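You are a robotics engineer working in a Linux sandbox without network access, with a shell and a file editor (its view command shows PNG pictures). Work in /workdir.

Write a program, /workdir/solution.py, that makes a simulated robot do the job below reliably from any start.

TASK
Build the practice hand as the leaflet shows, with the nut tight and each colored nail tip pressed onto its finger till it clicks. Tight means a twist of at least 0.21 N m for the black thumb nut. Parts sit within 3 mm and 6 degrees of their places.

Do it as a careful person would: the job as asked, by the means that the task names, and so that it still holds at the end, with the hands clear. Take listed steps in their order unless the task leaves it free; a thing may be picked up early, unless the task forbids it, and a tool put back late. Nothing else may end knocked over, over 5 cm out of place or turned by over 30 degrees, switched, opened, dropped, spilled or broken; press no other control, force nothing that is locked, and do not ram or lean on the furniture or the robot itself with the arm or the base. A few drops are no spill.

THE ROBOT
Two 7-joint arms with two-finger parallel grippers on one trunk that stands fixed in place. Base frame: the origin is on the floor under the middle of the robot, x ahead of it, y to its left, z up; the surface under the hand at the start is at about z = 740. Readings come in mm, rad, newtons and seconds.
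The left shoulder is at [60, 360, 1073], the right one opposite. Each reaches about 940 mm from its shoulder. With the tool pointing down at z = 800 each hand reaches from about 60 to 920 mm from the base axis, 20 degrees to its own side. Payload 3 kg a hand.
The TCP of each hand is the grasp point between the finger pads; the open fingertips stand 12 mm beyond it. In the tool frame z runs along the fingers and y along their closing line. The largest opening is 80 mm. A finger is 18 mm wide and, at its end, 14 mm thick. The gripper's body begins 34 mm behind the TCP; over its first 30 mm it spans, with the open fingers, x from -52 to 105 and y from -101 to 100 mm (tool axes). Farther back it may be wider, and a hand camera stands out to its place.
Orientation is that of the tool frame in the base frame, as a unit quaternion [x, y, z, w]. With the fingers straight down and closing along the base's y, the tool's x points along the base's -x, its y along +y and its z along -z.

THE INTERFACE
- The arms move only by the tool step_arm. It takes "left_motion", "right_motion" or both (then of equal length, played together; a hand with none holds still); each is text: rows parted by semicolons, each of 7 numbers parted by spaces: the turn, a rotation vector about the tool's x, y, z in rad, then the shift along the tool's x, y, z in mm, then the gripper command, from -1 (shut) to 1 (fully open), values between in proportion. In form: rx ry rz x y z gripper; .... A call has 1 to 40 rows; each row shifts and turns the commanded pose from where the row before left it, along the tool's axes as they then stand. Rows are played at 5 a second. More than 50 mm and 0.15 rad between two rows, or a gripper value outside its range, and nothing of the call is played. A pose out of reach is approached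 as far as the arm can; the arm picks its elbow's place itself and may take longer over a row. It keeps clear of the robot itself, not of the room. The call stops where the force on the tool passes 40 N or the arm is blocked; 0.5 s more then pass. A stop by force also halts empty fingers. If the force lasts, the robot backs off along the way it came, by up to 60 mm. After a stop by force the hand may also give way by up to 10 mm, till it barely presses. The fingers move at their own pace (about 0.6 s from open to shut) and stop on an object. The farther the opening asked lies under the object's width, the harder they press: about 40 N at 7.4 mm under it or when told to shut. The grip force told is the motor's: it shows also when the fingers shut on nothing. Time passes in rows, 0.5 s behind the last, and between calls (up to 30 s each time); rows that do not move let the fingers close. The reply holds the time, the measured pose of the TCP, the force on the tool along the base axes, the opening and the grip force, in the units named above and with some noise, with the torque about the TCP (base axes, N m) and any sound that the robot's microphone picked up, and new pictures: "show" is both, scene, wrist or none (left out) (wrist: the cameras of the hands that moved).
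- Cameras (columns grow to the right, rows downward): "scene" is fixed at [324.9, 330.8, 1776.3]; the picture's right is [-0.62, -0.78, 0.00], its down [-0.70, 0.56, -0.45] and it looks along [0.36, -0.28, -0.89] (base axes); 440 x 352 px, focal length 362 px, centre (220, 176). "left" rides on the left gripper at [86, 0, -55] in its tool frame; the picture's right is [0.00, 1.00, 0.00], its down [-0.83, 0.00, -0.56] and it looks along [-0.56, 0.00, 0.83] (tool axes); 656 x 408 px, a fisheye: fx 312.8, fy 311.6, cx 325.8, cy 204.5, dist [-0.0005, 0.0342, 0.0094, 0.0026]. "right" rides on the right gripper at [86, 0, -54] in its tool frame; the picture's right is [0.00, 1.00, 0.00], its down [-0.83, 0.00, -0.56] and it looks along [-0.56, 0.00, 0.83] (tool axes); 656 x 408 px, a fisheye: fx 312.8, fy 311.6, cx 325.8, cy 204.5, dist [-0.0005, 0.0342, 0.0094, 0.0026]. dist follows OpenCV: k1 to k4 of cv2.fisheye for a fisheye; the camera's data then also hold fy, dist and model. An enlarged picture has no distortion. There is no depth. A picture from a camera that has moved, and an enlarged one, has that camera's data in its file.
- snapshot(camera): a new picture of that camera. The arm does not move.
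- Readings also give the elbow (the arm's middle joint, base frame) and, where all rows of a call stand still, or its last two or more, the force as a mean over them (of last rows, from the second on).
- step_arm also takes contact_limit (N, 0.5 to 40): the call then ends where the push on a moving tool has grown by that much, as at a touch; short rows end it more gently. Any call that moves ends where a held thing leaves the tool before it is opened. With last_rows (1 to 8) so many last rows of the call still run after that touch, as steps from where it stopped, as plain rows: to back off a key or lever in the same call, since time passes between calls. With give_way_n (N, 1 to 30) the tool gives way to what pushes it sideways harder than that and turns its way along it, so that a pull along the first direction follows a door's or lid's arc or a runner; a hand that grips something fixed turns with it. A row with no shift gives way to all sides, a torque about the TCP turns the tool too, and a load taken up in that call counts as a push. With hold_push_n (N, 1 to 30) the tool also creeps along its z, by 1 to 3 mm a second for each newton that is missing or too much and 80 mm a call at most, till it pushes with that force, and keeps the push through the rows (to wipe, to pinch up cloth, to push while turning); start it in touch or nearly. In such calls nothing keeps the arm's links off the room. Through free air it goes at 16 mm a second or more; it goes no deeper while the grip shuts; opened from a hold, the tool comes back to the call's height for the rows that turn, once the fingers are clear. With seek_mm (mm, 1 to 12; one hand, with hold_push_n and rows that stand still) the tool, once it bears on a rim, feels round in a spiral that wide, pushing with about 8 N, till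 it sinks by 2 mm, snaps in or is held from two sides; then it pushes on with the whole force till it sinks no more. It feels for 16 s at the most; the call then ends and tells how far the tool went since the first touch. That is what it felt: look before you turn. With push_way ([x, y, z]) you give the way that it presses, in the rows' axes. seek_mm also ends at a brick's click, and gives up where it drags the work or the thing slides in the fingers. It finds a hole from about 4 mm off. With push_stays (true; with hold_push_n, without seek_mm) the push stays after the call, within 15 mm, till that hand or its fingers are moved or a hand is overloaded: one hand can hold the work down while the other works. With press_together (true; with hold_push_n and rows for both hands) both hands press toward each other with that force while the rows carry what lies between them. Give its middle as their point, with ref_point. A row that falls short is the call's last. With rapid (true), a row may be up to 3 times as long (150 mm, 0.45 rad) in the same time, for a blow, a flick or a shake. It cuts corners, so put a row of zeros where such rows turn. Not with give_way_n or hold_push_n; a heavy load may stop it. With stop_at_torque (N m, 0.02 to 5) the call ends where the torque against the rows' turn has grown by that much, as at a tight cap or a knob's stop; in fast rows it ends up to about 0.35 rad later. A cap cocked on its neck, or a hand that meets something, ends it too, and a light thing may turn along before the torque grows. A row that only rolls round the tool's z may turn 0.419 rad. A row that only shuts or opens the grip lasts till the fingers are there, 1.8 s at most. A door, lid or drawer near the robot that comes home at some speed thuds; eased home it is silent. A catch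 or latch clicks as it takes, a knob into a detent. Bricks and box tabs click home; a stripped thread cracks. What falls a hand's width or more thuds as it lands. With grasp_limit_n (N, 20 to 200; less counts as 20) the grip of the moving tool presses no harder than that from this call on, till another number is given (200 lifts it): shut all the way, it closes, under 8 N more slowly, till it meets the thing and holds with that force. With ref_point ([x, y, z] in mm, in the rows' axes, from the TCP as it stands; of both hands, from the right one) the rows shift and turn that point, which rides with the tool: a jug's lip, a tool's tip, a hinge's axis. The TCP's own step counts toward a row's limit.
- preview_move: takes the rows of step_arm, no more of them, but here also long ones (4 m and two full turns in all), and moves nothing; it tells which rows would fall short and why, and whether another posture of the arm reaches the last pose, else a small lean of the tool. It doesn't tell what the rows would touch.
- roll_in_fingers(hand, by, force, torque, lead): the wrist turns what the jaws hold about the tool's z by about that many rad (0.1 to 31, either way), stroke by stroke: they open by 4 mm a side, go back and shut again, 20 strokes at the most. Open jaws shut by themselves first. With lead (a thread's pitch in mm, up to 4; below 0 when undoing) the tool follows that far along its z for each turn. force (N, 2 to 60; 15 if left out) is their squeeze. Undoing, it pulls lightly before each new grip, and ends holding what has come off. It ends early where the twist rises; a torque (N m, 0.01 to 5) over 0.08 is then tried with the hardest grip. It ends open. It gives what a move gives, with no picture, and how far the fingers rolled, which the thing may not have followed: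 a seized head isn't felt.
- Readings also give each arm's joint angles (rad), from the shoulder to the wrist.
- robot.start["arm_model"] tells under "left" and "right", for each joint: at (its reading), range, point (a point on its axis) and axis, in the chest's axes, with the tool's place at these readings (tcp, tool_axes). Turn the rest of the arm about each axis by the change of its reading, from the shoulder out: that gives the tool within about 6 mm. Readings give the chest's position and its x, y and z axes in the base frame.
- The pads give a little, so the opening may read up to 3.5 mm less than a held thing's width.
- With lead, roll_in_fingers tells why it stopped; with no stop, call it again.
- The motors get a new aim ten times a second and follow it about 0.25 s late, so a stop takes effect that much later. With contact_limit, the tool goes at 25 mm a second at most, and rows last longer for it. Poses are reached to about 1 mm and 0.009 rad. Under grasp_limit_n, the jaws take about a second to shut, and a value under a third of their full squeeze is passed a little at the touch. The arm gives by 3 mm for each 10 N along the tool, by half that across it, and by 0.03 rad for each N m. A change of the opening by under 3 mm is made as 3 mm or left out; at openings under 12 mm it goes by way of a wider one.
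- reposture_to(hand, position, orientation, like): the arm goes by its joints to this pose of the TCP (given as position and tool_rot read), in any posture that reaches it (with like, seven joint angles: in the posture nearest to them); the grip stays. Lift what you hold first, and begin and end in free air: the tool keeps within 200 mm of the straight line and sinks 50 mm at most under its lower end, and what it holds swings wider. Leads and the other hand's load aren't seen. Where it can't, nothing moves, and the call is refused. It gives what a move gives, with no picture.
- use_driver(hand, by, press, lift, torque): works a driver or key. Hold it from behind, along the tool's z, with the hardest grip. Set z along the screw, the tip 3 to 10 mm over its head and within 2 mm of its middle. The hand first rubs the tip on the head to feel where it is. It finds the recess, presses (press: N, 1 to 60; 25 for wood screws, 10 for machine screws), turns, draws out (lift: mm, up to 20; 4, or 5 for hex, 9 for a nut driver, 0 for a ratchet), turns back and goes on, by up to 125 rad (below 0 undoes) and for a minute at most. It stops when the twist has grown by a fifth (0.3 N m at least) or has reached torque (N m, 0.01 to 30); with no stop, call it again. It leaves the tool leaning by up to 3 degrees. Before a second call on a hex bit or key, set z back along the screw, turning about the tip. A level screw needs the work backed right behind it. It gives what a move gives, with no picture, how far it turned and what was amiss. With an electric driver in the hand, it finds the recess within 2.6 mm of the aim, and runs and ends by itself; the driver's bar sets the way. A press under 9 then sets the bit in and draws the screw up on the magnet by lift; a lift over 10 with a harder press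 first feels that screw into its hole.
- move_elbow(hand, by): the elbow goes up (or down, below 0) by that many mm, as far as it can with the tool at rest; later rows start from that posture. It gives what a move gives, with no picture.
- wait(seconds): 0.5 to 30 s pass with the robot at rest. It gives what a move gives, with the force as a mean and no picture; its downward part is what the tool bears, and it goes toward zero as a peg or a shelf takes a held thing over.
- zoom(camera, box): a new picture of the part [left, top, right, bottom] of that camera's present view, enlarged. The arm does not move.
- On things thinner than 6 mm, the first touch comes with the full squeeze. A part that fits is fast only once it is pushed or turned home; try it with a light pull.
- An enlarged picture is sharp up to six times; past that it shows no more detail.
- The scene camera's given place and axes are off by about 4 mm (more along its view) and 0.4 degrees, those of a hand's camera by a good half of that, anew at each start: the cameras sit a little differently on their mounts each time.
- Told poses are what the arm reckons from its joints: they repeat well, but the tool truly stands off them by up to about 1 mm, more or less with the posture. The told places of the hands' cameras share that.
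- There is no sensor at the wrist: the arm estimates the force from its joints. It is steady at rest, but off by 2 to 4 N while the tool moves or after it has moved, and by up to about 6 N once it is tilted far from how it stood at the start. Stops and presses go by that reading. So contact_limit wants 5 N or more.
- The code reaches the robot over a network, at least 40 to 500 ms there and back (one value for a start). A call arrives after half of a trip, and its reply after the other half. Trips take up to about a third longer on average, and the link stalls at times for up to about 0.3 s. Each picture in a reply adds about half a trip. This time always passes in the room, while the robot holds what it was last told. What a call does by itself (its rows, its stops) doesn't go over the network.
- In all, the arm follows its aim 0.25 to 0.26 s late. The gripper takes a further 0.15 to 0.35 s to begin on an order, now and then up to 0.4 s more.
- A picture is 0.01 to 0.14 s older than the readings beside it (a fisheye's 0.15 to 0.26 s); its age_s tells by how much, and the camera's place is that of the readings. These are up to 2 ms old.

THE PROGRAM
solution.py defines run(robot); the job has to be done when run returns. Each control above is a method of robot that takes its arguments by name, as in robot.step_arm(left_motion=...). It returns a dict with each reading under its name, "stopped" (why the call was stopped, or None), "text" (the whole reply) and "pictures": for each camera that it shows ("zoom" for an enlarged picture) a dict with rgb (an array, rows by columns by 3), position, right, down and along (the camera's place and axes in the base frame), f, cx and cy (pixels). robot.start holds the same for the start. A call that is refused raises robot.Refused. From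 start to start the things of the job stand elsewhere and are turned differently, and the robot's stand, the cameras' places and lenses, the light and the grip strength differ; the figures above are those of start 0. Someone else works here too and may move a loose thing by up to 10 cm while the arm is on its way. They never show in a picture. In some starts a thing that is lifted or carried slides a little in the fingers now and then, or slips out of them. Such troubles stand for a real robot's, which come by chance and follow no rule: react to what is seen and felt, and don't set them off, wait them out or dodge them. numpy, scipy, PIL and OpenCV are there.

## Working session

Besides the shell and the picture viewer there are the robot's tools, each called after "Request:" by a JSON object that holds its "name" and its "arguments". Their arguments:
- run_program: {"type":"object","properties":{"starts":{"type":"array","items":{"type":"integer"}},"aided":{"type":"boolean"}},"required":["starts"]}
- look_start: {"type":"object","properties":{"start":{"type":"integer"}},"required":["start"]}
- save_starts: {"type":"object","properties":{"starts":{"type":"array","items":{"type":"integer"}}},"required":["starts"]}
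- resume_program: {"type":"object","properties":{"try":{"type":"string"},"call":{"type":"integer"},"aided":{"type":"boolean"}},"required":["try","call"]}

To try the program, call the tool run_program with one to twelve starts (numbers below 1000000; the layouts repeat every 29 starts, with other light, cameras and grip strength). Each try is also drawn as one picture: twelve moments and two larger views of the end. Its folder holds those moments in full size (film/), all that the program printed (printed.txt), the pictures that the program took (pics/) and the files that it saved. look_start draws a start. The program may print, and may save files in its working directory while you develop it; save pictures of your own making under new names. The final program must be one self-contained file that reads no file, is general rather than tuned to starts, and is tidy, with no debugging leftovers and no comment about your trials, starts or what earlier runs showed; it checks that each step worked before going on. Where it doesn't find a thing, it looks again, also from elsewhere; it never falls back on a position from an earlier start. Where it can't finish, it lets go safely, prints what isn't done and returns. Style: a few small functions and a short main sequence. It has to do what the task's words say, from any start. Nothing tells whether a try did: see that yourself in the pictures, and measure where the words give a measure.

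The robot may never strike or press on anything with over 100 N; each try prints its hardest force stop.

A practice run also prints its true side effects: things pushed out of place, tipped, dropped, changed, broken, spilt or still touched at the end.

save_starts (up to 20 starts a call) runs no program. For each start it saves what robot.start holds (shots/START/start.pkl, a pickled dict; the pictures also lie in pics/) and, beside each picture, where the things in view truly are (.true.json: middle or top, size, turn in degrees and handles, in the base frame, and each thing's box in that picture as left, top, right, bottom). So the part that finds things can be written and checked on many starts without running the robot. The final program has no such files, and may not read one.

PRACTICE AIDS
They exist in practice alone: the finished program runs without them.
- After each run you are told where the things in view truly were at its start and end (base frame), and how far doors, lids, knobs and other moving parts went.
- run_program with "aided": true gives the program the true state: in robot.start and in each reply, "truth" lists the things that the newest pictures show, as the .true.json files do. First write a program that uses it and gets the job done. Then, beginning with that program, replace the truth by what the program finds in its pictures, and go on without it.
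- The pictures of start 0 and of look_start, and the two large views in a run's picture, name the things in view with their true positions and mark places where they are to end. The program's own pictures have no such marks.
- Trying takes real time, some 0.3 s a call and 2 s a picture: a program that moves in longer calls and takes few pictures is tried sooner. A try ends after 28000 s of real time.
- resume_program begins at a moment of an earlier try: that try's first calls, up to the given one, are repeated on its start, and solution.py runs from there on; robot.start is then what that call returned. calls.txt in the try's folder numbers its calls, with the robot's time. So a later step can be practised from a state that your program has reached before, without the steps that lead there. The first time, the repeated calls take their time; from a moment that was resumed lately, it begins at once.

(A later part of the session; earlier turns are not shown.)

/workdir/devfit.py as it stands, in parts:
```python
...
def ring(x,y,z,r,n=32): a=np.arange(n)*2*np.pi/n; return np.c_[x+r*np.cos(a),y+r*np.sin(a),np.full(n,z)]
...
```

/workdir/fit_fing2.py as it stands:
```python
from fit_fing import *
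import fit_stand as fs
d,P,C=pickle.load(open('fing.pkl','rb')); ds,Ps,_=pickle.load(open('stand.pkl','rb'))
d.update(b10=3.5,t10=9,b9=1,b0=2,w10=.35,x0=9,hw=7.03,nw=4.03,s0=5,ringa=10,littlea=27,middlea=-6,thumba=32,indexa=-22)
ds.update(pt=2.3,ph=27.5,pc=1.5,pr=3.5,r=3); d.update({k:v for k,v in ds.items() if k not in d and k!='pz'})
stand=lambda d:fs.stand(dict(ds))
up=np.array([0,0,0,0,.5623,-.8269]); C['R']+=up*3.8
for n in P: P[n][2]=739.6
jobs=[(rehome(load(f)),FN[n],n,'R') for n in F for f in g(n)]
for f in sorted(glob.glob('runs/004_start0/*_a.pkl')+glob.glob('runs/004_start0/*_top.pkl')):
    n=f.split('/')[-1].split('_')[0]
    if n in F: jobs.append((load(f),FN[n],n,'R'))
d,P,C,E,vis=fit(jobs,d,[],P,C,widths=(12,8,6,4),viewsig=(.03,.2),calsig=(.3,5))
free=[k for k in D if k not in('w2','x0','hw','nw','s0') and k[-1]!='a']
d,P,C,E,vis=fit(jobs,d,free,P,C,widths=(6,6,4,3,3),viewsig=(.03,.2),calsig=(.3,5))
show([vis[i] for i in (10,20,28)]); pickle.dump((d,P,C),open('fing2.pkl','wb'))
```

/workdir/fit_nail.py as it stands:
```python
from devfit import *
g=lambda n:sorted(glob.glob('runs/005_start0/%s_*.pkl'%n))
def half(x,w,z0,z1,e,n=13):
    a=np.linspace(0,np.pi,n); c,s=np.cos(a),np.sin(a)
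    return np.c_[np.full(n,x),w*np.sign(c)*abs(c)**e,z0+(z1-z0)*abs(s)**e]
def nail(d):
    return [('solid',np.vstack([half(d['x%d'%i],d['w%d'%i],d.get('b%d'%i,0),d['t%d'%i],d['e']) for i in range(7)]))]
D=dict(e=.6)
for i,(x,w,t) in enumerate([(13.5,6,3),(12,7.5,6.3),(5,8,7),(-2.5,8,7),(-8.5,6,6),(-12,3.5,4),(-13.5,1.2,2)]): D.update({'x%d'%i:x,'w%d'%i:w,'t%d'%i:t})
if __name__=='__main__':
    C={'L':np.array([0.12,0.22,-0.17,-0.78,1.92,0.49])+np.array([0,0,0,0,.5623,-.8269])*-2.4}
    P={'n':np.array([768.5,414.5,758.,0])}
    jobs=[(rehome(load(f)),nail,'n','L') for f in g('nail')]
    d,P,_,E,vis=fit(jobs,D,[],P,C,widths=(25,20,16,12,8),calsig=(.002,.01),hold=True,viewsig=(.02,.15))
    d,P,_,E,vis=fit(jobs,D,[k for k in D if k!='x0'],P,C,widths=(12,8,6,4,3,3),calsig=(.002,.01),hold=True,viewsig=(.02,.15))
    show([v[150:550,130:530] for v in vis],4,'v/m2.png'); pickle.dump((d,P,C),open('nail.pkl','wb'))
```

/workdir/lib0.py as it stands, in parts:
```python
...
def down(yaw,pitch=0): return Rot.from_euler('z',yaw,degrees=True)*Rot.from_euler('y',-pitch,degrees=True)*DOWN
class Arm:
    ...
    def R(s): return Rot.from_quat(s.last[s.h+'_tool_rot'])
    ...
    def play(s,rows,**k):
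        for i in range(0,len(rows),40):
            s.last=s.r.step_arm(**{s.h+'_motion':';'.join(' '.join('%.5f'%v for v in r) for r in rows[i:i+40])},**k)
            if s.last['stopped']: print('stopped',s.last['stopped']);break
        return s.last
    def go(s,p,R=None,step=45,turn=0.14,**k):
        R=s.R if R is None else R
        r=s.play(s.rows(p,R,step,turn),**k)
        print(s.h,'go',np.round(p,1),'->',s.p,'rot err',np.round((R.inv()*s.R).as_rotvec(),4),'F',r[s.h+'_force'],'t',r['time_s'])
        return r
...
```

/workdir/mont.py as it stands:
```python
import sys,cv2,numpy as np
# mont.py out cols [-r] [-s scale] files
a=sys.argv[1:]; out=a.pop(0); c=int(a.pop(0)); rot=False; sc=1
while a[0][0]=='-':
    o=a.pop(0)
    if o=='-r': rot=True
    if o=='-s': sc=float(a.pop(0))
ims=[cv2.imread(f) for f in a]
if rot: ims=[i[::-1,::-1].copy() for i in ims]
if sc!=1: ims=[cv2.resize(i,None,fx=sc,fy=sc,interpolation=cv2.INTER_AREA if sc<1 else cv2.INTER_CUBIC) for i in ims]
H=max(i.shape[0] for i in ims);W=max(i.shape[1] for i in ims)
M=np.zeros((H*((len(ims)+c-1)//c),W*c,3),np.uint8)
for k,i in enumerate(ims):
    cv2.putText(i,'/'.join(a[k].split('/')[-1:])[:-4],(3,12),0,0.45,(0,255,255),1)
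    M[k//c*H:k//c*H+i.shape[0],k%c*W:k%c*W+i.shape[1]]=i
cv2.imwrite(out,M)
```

```bash
cd /workdir; d=runs/006_start0; grep -v "^right_\|chest\|elbow\|joint" $d/printed.txt; python mont.py v/m.png 4 -r -s 0.7 $d/n?.png
```

```text
left go [560. 300. 800.] -> [560.3 299.8 800.4] rot err [0. 0. 0.] F [-1.4, 0.2, -0.9] t 2.4
zero [ 0.2 -0.2  0.4] [0. 0. 0.] [-1.5, 0.1, -1.0] 3.2
zero [ 0.2 -0.2  0.4] [0. 0. 0.] [-1.5, 0.1, -1.0] 4.0
wait [ 0.2 -0.1  0.4] [0. 0. 0.] [-1.5, 0.2, -0.9] 6.7
ax0 +0.3 [ 0.2 -0.1  0.4] [0. 0. 0.] [-1.5, 0.1, -1.0] 7.5
ax0 +0.3 [ 0.2 -0.1  0.4] [0. 0. 0.] [-1.4, 0.1, -0.9] 8.4
ax0 +0.3 [ 1.1 -0.5  0.3] [0. 0. 0.] [-1.3, 1.3, -1.3] 9.2
ax0 +0.3 [1.6 0.  0.5] [0. 0. 0.] [-2.3, 0.9, -1.1] 10.1
ax0 +0.3 [1.6 0.  0.5] [0. 0. 0.] [-2.3, 1.1, -1.2] 10.9
ax0 -0.3 [1.6 0.  0.5] [0. 0. 0.] [-2.1, 1.1, -1.1] 11.8
ax0 -0.3 [1.6 0.  0.5] [0. 0. 0.] [-2.3, 1.0, -1.2] 12.6
ax0 -0.3 [ 1.1 -0.9  0.5] [0. 0. 0.] [-0.8, 0.2, -2.1] 13.5
ax0 -0.3 [0.1 0.1 0.5] [0. 0. 0.] [-1.4, 0.7, -1.5] 14.4
ax0 -0.3 [0.2 0.  0.6] [0. 0. 0.] [-1.3, 0.6, -1.5] 15.2
ax1 +0.3 [0.2 0.  0.5] [0. 0. 0.] [-1.4, 0.7, -1.4] 16.1
ax1 +0.3 [0.2 0.  0.5] [0. 0. 0.] [-1.3, 0.7, -1.4] 16.9
ax1 +0.3 [0.2 0.  0.5] [0. 0. 0.] [-1.3, 0.7, -1.4] 17.8
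ax1 +0.3 [0.1 1.4 0.4] [0. 0. 0.] [0.9, -1.0, -1.6] 18.6
ax1 +0.3 [0.3 1.4 0.5] [0. 0. 0.] [0.8, -1.0, -1.6] 19.5
ax1 -0.3 [0.3 1.4 0.5] [0. 0. 0.] [0.8, -1.1, -1.5] 20.4
ax1 -0.3 [0.3 1.4 0.5] [0. 0. 0.] [0.7, -1.2, -1.5] 21.2
ax1 -0.3 [0.6 0.  0.8] [0. 0. 0.] [-0.1, 0.4, -0.3] 22.1
ax1 -0.3 [0.5 0.  0.7] [0. 0. 0.] [-0.3, 0.4, -0.3] 22.9
ax1 -0.3 [0.5 0.  0.8] [0. 0. 0.] [-0.3, 0.3, -0.3] 23.8
rz +3 [0.5 0.  0.8] [0. 0. 0.] [0.0, 0.2, -0.2] 24.6
rz +3 [0.5 0.  0.8] [0. 0. 8.] [1.0, 1.5, -1.2] 25.4
rz +3 [0.5 0.  0.8] [0. 0. 8.] [1.0, 1.5, -1.4] 26.3
rz +3 [0.5 0.  0.8] [0. 0. 8.] [1.0, 1.6, -1.4] 27.1
rz -3 [0.6 0.  0.8] [0. 0. 8.] [0.9, 1.4, -1.3] 28.0
rz -3 [0.6 0.  0.8] [0. 0. 8.] [1.0, 1.5, -1.4] 28.9
rz -3 [0.5 0.  0.8] [0. 0. 0.] [0.9, 1.8, -0.7] 29.7
rz -3 [0.6 0.  0.8] [0. 0. 0.] [1.0, 1.7, -0.5] 30.6
down4 [ 0.5 -0.1 -3.9] [0. 0. 0.] [0.7, 1.1, 0.1] 31.4
down4 [ 0.7 -0.2 -7.9] [0. 0. 0.] [0.2, 0.8, 0.1] 32.3
down4 [  0.7   0.  -11.6] [0. 0. 0.] [0.9, -0.2, 0.5] 33.1
down4 [  0.6  -0.2 -15.4] [0. 0. 0.] [0.2, 0.5, 0.9] 34.0
down4 [  0.5   0.  -19.5] [0. 0. 0.] [0.3, 1.0, -0.4] 34.8
up10 [  0.3   0.  -10.1] [0. 0. 0.] [-0.8, 2.0, -2.1] 35.9
up10 [ 0.5 -0.1  0.5] [0. 0. 0.] [0.1, 1.3, -3.0] 37.0
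down10 slow [  0.5  -0.1 -10. ] [0. 0. 0.] [-0.2, 0.6, -0.1] 39.6
down10 slow [  0.4  -0.2 -19.7] [0. 0. 0.] [-1.7, 1.0, -0.5] 42.2
down20 cl [  0.5  -0.4 -39.3] [0. 0. 0.] [0.3, 1.0, -0.6] 43.7
stopped stopped in row 11 (left hand): the force on the tool changed by as much as was asked; the commanded pose now lies on the row's line, as far along as the tool got
touch [  0.7  -0.2 -47.6] [0. 0. 0.] [-0.1, 0.5, 0.8] 46.5
time_s: 46.5
left_position: [560.7, 299.8, 752.4]
left_tool_rot: [0.0, 1.0, 0.0, 0.0]
left_force: [-0.1, 0.5, 0.8]
left_moment: [-0.03, -0.02, 0.13]
left_width: 80.1
left_finger_force: 0.0
stopped in row 11 (left hand): the force on the tool changed by as much as was asked; the commanded pose now lies on the row's line, as far along as the tool got
still [  0.8  -0.2 -47.6] [0. 0. 0.] [0.0, 0.3, 0.8] 47.8
press1 [  0.8  -0.2 -47.6] [0. 0. 0.] [-0.7, 0.6, 3.5] 48.6
press1 [  0.8  -0.2 -47.6] [0. 0. 0.] [-1.9, 0.6, 6.0] 49.5
press1 [  0.8  -0.2 -47.6] [0. 0. 0.] [-2.6, 0.8, 8.1] 50.4
rise [  0.8  -0.2 -47.6] [0. 0. 0.] [-2.7, 0.9, 8.4] 51.2
rise [  0.8  -0.2 -47.6] [0. 0. 0.] [-1.8, 0.7, 5.9] 52.1
rise [  0.8  -0.2 -47.6] [0. 0. 0.] [-0.8, 0.5, 3.5] 52.9
rise [  0.7  -0.2 -47.6] [0. 0. 0.] [-0.2, 0.6, 1.5] 53.8
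rise [  0.8  -0.2 -47.6] [0. 0. 0.] [0.1, 0.5, 0.8] 54.6
rise [  1.   -0.1 -46.5] [0. 0. 0.] [0.6, 1.9, 0.4] 55.5
rise [  0.9  -0.3 -45.3] [0. 0. 0.] [-0.2, 2.1, -1.1] 56.3
rise [  0.9  -0.3 -45.4] [0. 0. 0.] [-0.1, 2.2, -1.0] 57.1
left go [560 300 850] -> [559.  300.4 850.8] rot err [ 0. -0. -0.] F [0.2, 0.1, -2.0] t 58.4
grip 26 25.8 0.1
left go [768.1 415.3 850. ] -> [768.3 415.2 850. ] rot err [0. 0. 0.] F [0.7, 1.2, -2.9] t 61.7
left go [768.1 415.3 790. ] -> [768.4 415.9 790.9] rot err [0. 0. 0.] F [-0.1, 0.0, -0.3] t 62.7
left go [768.1 415.3 769.5] -> [768.1 415.  768. ] rot err [0. 0. 0.] F [0.9, 0.2, -0.2] t 63.8
grip 0 14.3 18.9
time_s: 65.7
left_position: [767.9, 415.0, 767.9]
left_tool_rot: [0.0, 1.0, 0.0, 0.0]
left_force: [1.4, -0.2, -0.2]
left_mean force: [1.33, -0.16, -0.15]
left_moment: [0.05, 0.15, 0.09]
left_width: 14.3
left_finger_force: 18.9
lift [207.7 114.9 -30.8] [0. 0. 0.] [-0.4, 0.9, -2.3] 66.8
lift [207.6 114.9 -28.5] [0. 0. 0.] [-0.5, 1.2, -1.1] 67.7
lift [207.8 114.8 -27.5] [0. 0. 0.] [-0.7, 0.7, -2.7] 68.6
lift [207.7 114.7 -25. ] [0. 0. 0.] [-0.5, 0.4, -2.4] 69.4
lift [207.8 114.8 -24.2] [0. 0. 0.] [0.4, -0.1, -1.7] 70.2
time_s: 70.2
left_position: [767.8, 414.8, 775.8]
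left_tool_rot: [0.0, 1.0, 0.0, 0.0]
left_force: [0.4, -0.1, -1.7]
left_moment: [0.02, 0.01, 0.05]
left_width: 14.3
left_finger_force: 19.4
left go [768 415 830] -> [767.5 415.6 829.8] rot err [ 0. -0.  0.] F [-0.6, 2.0, -2.9] t 71.3
left go [768.  425.4 826.2] -> [768.5 425.2 826.3] rot err [-0.   -0.   -0.01] F [-1.1, 1.2, -2.1] t 74.8
left go [600 300 950] -> [600.  299.8 949.3] rot err [-0.01 -0.   -0.  ] F [0.3, 2.2, -1.1] t 79.2
left go [550  60 960] -> [549.8  58.7 961.5] rot err [ 0.01  0.   -0.  ] F [0.8, 0.9, -0.5] t 82.1
[549.78  46.87 959.49]
right go [ 550 -200 1000] -> [ 550.1 -200.4  999.5] rot err [ 0.01 -0.   -0.  ] F [2.0, 0.5, -1.1] t 85.2
right go [ 549.8  -40.1 1016.9] -> [ 550.5  -39.9 1017.2] rot err [-0.  0.  0.] F [3.6, 1.1, -0.9] t 87.0
```

View /workdir/v/m.png

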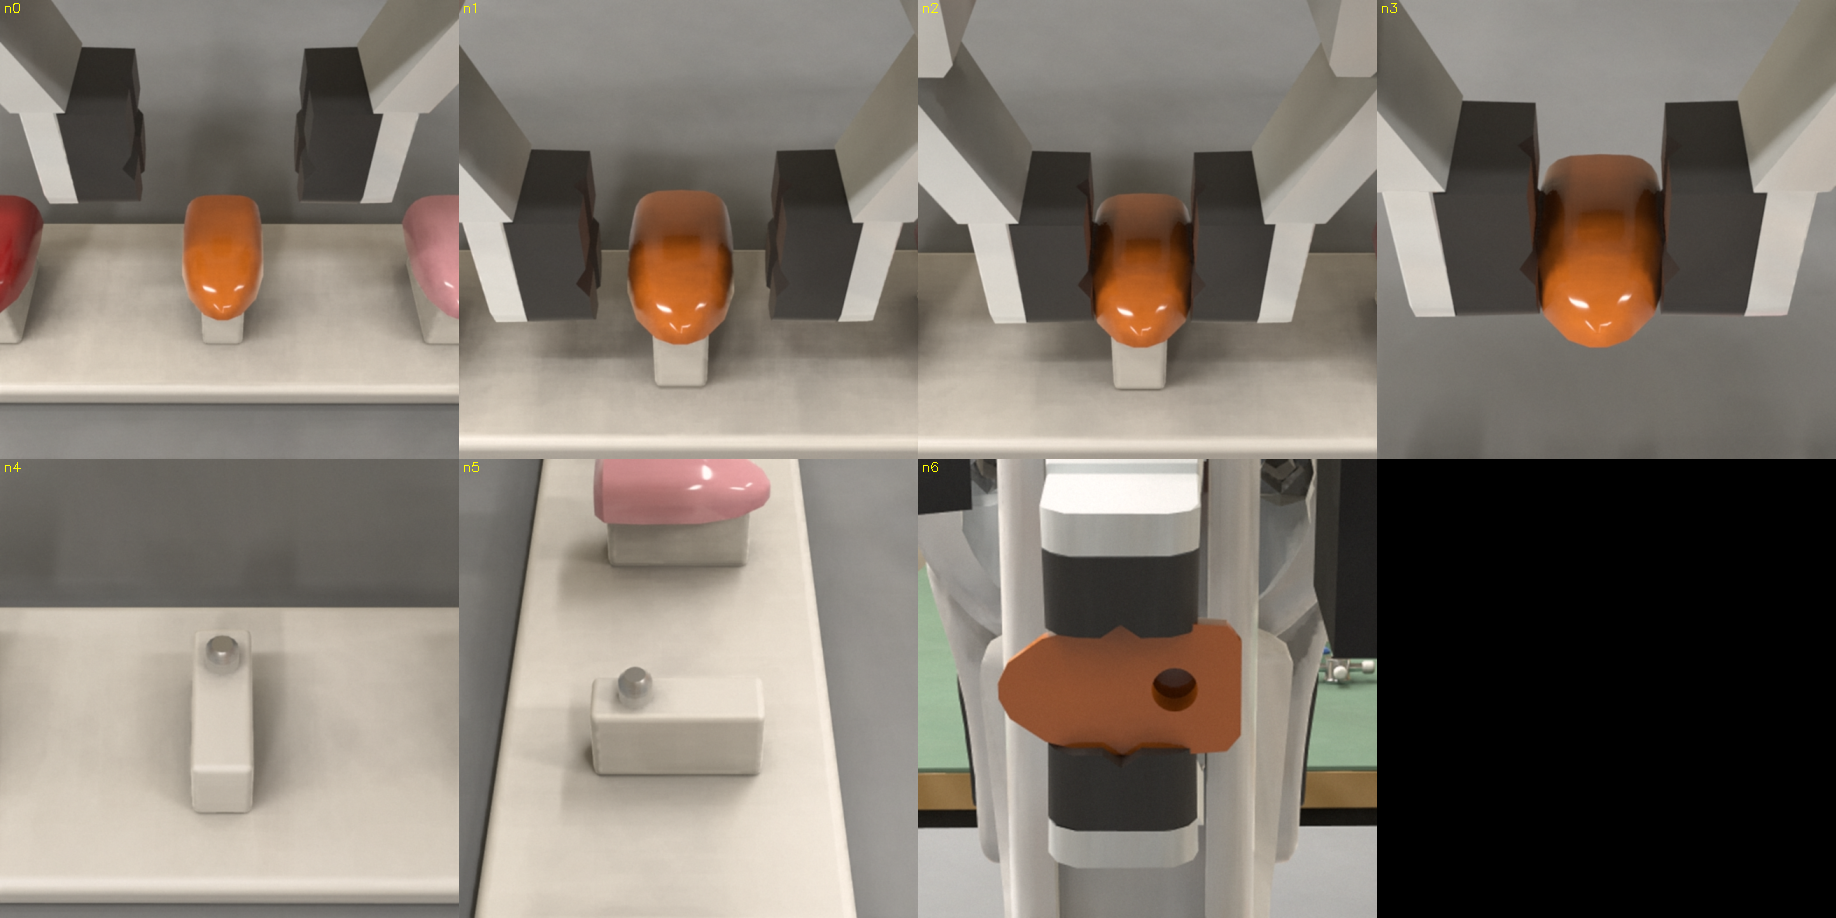

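```bash
cd /workdir
cat > exp1.py <<'E'
def run(robot):
    np.set_printoptions(precision=2,suppress=True,linewidth=200)
    a=Arm(robot,'right'); R=down(170); p0=np.array([590,60,830.]); a.go([590,-100,900],down(80)); a.go(p0,R)
    rng=np.random.default_rng(0)
    def mv(ds,**k): a.play([[0,0,0,*R.inv().apply(d),a.g] for d in ds],**k)
    cmd=np.zeros(3)
    def trial(name,path,n=10):
        nonlocal cmd
        out=[]
        for i in range(n):
            t=rng.uniform(-1,1,3)*[1,1,0]; pts=[cmd]+[t+np.array(q) for q in path]; mv(np.diff(pts,axis=0)); cmd=t; out.append(a.p-p0-t)
        out=np.array(out); print(name,'mean',out.mean(0),'std',out.std(0)); print(out.T)
    trial('direct',[[0,0,0]],8)
    trial('diag4',[[3,3,4],[0,0,0]],8)
    trial('diag4slow',[[3,3,4]]+[np.array([3,3,4])*k for k in (1,.7,.45,.25,.1,0)],8)
    trial('side+down',[[0,4,6],[0,4,6],[0,0,6],[0,0,6],[0,0,3],[0,0,0]],8)
    trial('dither',[np.array([0,1,1])*k for k in (3,3,-2,-2,1.2,1.2,-.7,-.7,0)],8)
    trial('big',[[0,15,15],[0,15,15],[0,5,5],[0,1.5,1.5],[0,0,0]],8)
    for i in range(8):
        mv([[0,0,-.8]]*10); cmd=cmd-[0,0,8]; print('desc',a.p-p0-cmd,a.last['right_joint angles'])
    print(robot.preview_move(right_motion='0 0 0 400 0 0 1')['text'])
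    print(robot.preview_move(right_motion='0 0 -1.5 0 0 0 1'))
E
cat lib0.py exp1.py > solution.py
```

```text
(no output)
```

Request:
{"name": "run_program", "arguments": {"starts": [1,2]}}

```text
start 1: the program ran to its end; ended at 100 s after 60 calls; force stops 0; side effects: none; picture: runs/007_start1/film.png
truly, at the start (base frame, mm): practice hand palm middle [551.0, 94.0, 749.0], turned 6.0 degrees; practice hand cover middle [666.0, 377.0, 746.0], turned -15.0 degrees; practice thumb middle [856.0, -60.0, 749.0], turned -10.0 degrees; practice index finger middle [593.0, -258.0, 749.0], turned -13.0 degrees; practice middle finger middle [860.0, -430.0, 749.0], turned 63.0 degrees; practice ring finger middle [847.0, -167.0, 749.0], turned 172.0 degrees; practice little finger middle [467.0, -301.0, 749.0], turned 138.0 degrees; black thumb nut middle [644.0, 122.0, 748.0], turned -122.0 degrees; teal nail tip middle [823.0, 156.0, 762.0], turned -101.0 degrees; red nail tip middle [849.0, 289.0, 762.0], turned -101.0 degrees; pink nail tip middle [832.0, 200.0, 762.0], turned -101.0 degrees; purple nail tip middle [815.0, 112.0, 762.0], turned -101.0 degrees; orange nail tip middle [840.0, 245.0, 762.0], turned -101.0 degrees; nail tip holder middle [833.0, 200.0, 751.0], turned -101.0 degrees
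truly, at the end (base frame, mm): practice hand palm middle [551.0, 94.0, 749.0], turned 6.0 degrees; practice hand cover middle [666.0, 377.0, 746.0], turned -15.0 degrees; practice thumb middle [856.0, -60.0, 749.0], turned -10.0 degrees; practice index finger middle [593.0, -258.0, 749.0], turned -13.0 degrees; practice middle finger middle [860.0, -430.0, 749.0], turned 63.0 degrees; practice ring finger middle [847.0, -167.0, 749.0], turned 172.0 degrees; practice little finger middle [467.0, -301.0, 749.0], turned 138.0 degrees; black thumb nut middle [644.0, 122.0, 748.0], turned -122.0 degrees; teal nail tip middle [823.0, 156.0, 762.0], turned -101.0 degrees; red nail tip middle [849.0, 289.0, 762.0], turned -101.0 degrees; pink nail tip middle [832.0, 200.0, 762.0], turned -101.0 degrees; purple nail tip middle [815.0, 112.0, 762.0], turned -101.0 degrees; orange nail tip middle [840.0, 245.0, 762.0], turned -101.0 degrees; nail tip holder middle [833.0, 200.0, 751.0], turned -101.0 degrees; leaflet middle [994.0, -57.0, 873.0], turned -90.0 degrees
right go [ 590 -100  900] -> [ 589.9 -100.3  899.2] rot err [-0.    0.01 -0.01] F [-1.3, 0.2, 0.7] t 2.5
right go [590.  60. 830.] -> [591.6  61.2 831.2] rot err [0.   0.01 0.01] F [-0.6, -0.6, 0.2] t 5.5
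direct mean [1.29 1.01 1.16] std [0.36 0.33 0.15]
[[1.33 1.37 1.09 1.73 0.99 1.95 0.8  1.05]
 [1.36 0.97 1.44 0.47 0.73 1.17 0.65 1.26]
 [1.1  1.2  1.2  1.2  0.8  1.3  1.2  1.3 ]]
diag4 mean [1.43 0.76 1.28] std [0.25 0.24 0.25]
[[1.37 1.14 1.22 1.36 1.93 1.58 1.61 1.22]
 [0.93 0.83 0.72 0.35 1.12 0.46 0.92 0.75]
 [1.3  1.5  1.1  1.2  1.7  0.8  1.2  1.4 ]]
diag4slow mean [2.04 1.21 1.15] std [0.32 0.39 0.39]
[[1.83 2.42 2.43 1.81 2.09 1.54 2.4  1.79]
 [0.83 0.65 1.3  1.54 1.8  1.2  0.82 1.54]
 [1.5  0.7  1.3  1.8  0.7  0.7  1.2  1.3 ]]
side+down mean [2.18 1.6  1.09] std [0.25 0.2  0.3 ]
[[2.12 2.25 1.8  2.51 2.57 2.14 2.15 1.87]
 [1.29 1.46 1.58 1.84 1.43 1.87 1.76 1.54]
 [1.2  1.4  0.9  1.2  0.7  1.6  1.   0.7 ]]
dither mean [2.19 1.81 1.05] std [0.28 0.31 0.33]
[[1.6  2.46 2.4  2.32 2.02 2.04 2.48 2.17]
 [1.55 1.94 1.85 2.01 1.34 1.66 1.67 2.42]
 [1.2  1.2  0.7  1.6  0.7  1.1  1.3  0.6 ]]
big mean [2.4  2.31 1.25] std [0.23 0.23 0.33]
[[2.11 2.68 2.62 2.42 2.58 1.97 2.48 2.31]
 [2.44 2.08 2.05 2.53 2.38 2.06 2.26 2.7 ]
 [1.6  1.1  1.4  1.6  1.1  0.9  1.6  0.7 ]]
desc [2.41 2.8  0.9 ] [0.276, 0.785, 0.456, 1.663, -0.454, 0.789, -2.021]
desc [2.61 2.7  1.6 ] [0.279, 0.799, 0.45, 1.66, -0.459, 0.78, -2.019]
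desc [2.31 2.5  1.5 ] [0.284, 0.815, 0.443, 1.656, -0.466, 0.768, -2.014]
desc [2.01 2.8  1.1 ] [0.288, 0.831, 0.438, 1.651, -0.471, 0.757, -2.011]
desc [2.21 2.8  1.3 ] [0.293, 0.845, 0.431, 1.646, -0.478, 0.749, -2.009]
desc [2.51 2.5  0.9 ] [0.297, 0.862, 0.426, 1.639, -0.483, 0.738, -2.005]
desc [2.31 2.8  0.9 ] [0.302, 0.878, 0.419, 1.632, -0.489, 0.728, -2.002]
desc [2.81 3.1  1.3 ] [0.307, 0.894, 0.414, 1.625, -0.496, 0.719, -2.0]
right hand would fall short: row 1 (row 1: the arm is stretched; short by 231.0 mm and 0.0 rad; no clear posture reaches the last pose from here)
{'stopped': None, 'text': 'every row is in reach', 'every row is in reach': '', 'pictures': {}}

start 2: the program ran to its end; ended at 105 s after 60 calls; force stops 0; side effects: none; picture: runs/007_start2/film.png
truly, at the start (base frame, mm): practice hand palm middle [631.0, 260.0, 749.0], turned 112.0 degrees; practice hand cover middle [628.0, 445.0, 746.0], turned 23.0 degrees; practice thumb middle [687.0, -191.0, 749.0], turned -88.0 degrees; practice index finger middle [654.0, -418.0, 749.0], turned -76.0 degrees; practice middle finger middle [839.0, -288.0, 749.0], turned -42.0 degrees; practice ring finger middle [660.0, -118.0, 749.0], turned -56.0 degrees; practice little finger middle [645.0, -296.0, 749.0], turned 139.0 degrees; black thumb nut middle [840.0, 479.0, 748.0], turned 25.0 degrees; teal nail tip middle [793.0, 234.0, 762.0], turned -92.0 degrees; red nail tip middle [797.0, 369.0, 762.0], turned -92.0 degrees; pink nail tip middle [794.0, 279.0, 762.0], turned -92.0 degrees; purple nail tip middle [792.0, 189.0, 762.0], turned -92.0 degrees; orange nail tip middle [796.0, 324.0, 762.0], turned -92.0 degrees; leaflet middle [977.0, 16.0, 873.0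], turned -84.0 degrees; nail tip holder middle [796.0, 279.0, 751.0], turned -92.0 degrees
truly, at the end (base frame, mm): practice hand palm middle [631.0, 260.0, 749.0], turned 112.0 degrees; practice hand cover middle [628.0, 445.0, 746.0], turned 23.0 degrees; practice thumb middle [687.0, -191.0, 749.0], turned -88.0 degrees; practice index finger middle [654.0, -418.0, 749.0], turned -76.0 degrees; practice middle finger middle [839.0, -288.0, 749.0], turned -42.0 degrees; practice ring finger middle [660.0, -118.0, 749.0], turned -56.0 degrees; practice little finger middle [645.0, -296.0, 749.0], turned 139.0 degrees; black thumb nut middle [840.0, 479.0, 748.0], turned 25.0 degrees; teal nail tip middle [793.0, 234.0, 762.0], turned -92.0 degrees; red nail tip middle [797.0, 369.0, 762.0], turned -92.0 degrees; pink nail tip middle [794.0, 279.0, 762.0], turned -92.0 degrees; purple nail tip middle [792.0, 189.0, 762.0], turned -92.0 degrees; orange nail tip middle [796.0, 324.0, 762.0], turned -92.0 degrees; nail tip holder middle [796.0, 279.0, 751.0], turned -92.0 degrees; leaflet middle [977.0, 16.0, 873.0], turned -84.0 degrees
right go [ 590 -100  900] -> [ 589.7 -100.3  900.1] rot err [ 0. -0. -0.] F [1.2, -1.3, 0.9] t 2.7
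right go [590.  60. 830.] -> [590.1  59.6 829.6] rot err [-0.01 -0.    0.  ] F [2.2, -0.7, -1.1] t 5.7
direct mean [ 0.05 -0.25 -0.63] std [0.27 0.31 0.12]
[[-0.17  0.57 -0.01 -0.27 -0.11  0.05  0.4  -0.05]
 [-0.04 -0.43  0.44 -0.63 -0.37 -0.43 -0.45 -0.14]
 [-0.7  -0.6  -0.5  -0.8  -0.7  -0.4  -0.6  -0.7 ]]
diag4 mean [ 0.39 -0.16 -0.52] std [0.31 0.27 0.23]
[[-0.03 -0.06  0.42  0.76  0.23  0.78  0.61  0.42]
 [ 0.13  0.23 -0.38 -0.25  0.02 -0.44 -0.58 -0.05]
 [-0.8  -0.5  -0.4  -0.4  -0.3  -0.7  -0.2  -0.9 ]]
diag4slow mean [ 0.78  0.06 -0.46] std [0.28 0.32 0.24]
[[ 0.33  0.52  0.83  0.71  0.99  1.24  0.6   0.99]
 [-0.17  0.35 -0.    0.14 -0.3   0.    0.72 -0.26]
 [-0.5  -0.9  -0.1  -0.6  -0.6  -0.2  -0.3  -0.5 ]]
side+down mean [ 0.98  0.23 -0.86] std [0.22 0.37 0.19]
[[ 1.02  0.65  1.2   0.61  1.07  1.24  0.95  1.07]
 [ 0.69  0.36  0.18  0.84  0.13  0.17 -0.14 -0.36]
 [-0.8  -1.1  -0.9  -0.6  -1.   -1.1  -0.6  -0.8 ]]
dither mean [ 0.97  0.52 -0.7 ] std [0.3 0.3 0.3]
[[ 1.4   0.66  0.7   1.42  1.02  0.64  1.08  0.87]
 [ 0.45 -0.06  0.25  0.61  0.74  0.46  0.67  1.02]
 [-0.5  -1.   -0.3  -0.5  -0.5  -1.2  -1.   -0.6 ]]
big mean [ 0.89  1.15 -0.62] std [0.28 0.27 0.29]
[[ 1.11  0.28  1.22  0.82  0.68  1.07  0.88  1.01]
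 [ 0.84  1.28  1.05  0.73  1.48  1.46  1.36  1.  ]
 [-0.2  -0.9  -0.4  -1.1  -0.6  -0.7  -0.3  -0.8 ]]
desc [ 0.81  1.4  -0.6 ] [0.232, 0.808, 0.511, 1.651, -0.506, 0.827, -1.997]
desc [ 1.11  1.3  -0.6 ] [0.237, 0.822, 0.504, 1.648, -0.513, 0.815, -1.993]
desc [ 0.91  1.6  -0.8 ] [0.243, 0.838, 0.497, 1.642, -0.518, 0.806, -1.99]
desc [ 1.11  1.2  -1.  ] [0.248, 0.853, 0.49, 1.637, -0.525, 0.796, -1.986]
desc [ 1.41  1.4  -0.5 ] [0.253, 0.867, 0.483, 1.632, -0.532, 0.785, -1.984]
desc [ 1.01  1.2  -0.4 ] [0.257, 0.883, 0.476, 1.627, -0.538, 0.775, -1.981]
desc [ 0.71  1.3  -0.9 ] [0.262, 0.899, 0.471, 1.621, -0.545, 0.764, -1.977]
desc [ 0.91  1.4  -0.3 ] [0.267, 0.915, 0.464, 1.614, -0.55, 0.756, -1.976]
right hand would fall short: row 1 (row 1: the arm is stretched; short by 231.0 mm and 0.0 rad; no clear posture reaches the last pose from here)
{'stopped': None, 'text': 'every row is in reach', 'every row is in reach': '', 'pictures': {}}
```

```bash
cd /workdir; ls runs; head -c 3000 runs/*_start1/printed.txt
```

```text
002_start0
003_start0
004_start0
005_start0
006_start0
007_start1
007_start2
right go [ 590 -100  900] -> [ 589.9 -100.3  899.2] rot err [-0.    0.01 -0.01] F [-1.3, 0.2, 0.7] t 2.5
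right go [590.  60. 830.] -> [591.6  61.2 831.2] rot err [0.   0.01 0.01] F [-0.6, -0.6, 0.2] t 5.5
direct mean [1.29 1.01 1.16] std [0.36 0.33 0.15]
[[1.33 1.37 1.09 1.73 0.99 1.95 0.8  1.05]
 [1.36 0.97 1.44 0.47 0.73 1.17 0.65 1.26]
 [1.1  1.2  1.2  1.2  0.8  1.3  1.2  1.3 ]]
diag4 mean [1.43 0.76 1.28] std [0.25 0.24 0.25]
[[1.37 1.14 1.22 1.36 1.93 1.58 1.61 1.22]
 [0.93 0.83 0.72 0.35 1.12 0.46 0.92 0.75]
 [1.3  1.5  1.1  1.2  1.7  0.8  1.2  1.4 ]]
diag4slow mean [2.04 1.21 1.15] std [0.32 0.39 0.39]
[[1.83 2.42 2.43 1.81 2.09 1.54 2.4  1.79]
 [0.83 0.65 1.3  1.54 1.8  1.2  0.82 1.54]
 [1.5  0.7  1.3  1.8  0.7  0.7  1.2  1.3 ]]
side+down mean [2.18 1.6  1.09] std [0.25 0.2  0.3 ]
[[2.12 2.25 1.8  2.51 2.57 2.14 2.15 1.87]
 [1.29 1.46 1.58 1.84 1.43 1.87 1.76 1.54]
 [1.2  1.4  0.9  1.2  0.7  1.6  1.   0.7 ]]
dither mean [2.19 1.81 1.05] std [0.28 0.31 0.33]
[[1.6  2.46 2.4  2.32 2.02 2.04 2.48 2.17]
 [1.55 1.94 1.85 2.01 1.34 1.66 1.67 2.42]
 [1.2  1.2  0.7  1.6  0.7  1.1  1.3  0.6 ]]
big mean [2.4  2.31 1.25] std [0.23 0.23 0.33]
[[2.11 2.68 2.62 2.42 2.58 1.97 2.48 2.31]
 [2.44 2.08 2.05 2.53 2.38 2.06 2.26 2.7 ]
 [1.6  1.1  1.4  1.6  1.1  0.9  1.6  0.7 ]]
desc [2.41 2.8  0.9 ] [0.276, 0.785, 0.456, 1.663, -0.454, 0.789, -2.021]
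desc [2.61 2.7  1.6 ] [0.279, 0.799, 0.45, 1.66, -0.459, 0.78, -2.019]
desc [2.31 2.5  1.5 ] [0.284, 0.815, 0.443, 1.656, -0.466, 0.768, -2.014]
desc [2.01 2.8  1.1 ] [0.288, 0.831, 0.438, 1.651, -0.471, 0.757, -2.011]
desc [2.21 2.8  1.3 ] [0.293, 0.845, 0.431, 1.646, -0.478, 0.749, -2.009]
desc [2.51 2.5  0.9 ] [0.297, 0.862, 0.426, 1.639, -0.483, 0.738, -2.005]
desc [2.31 2.8  0.9 ] [0.302, 0.878, 0.419, 1.632, -0.489, 0.728, -2.002]
desc [2.81 3.1  1.3 ] [0.307, 0.894, 0.414, 1.625, -0.496, 0.719, -2.0]
right hand would fall short: row 1 (row 1: the arm is stretched; short by 231.0 mm and 0.0 rad; no clear posture reaches the last pose from here)
{'stopped': None, 'text': 'every row is in reach', 'every row is in reach': '', 'pictures': {}}
```

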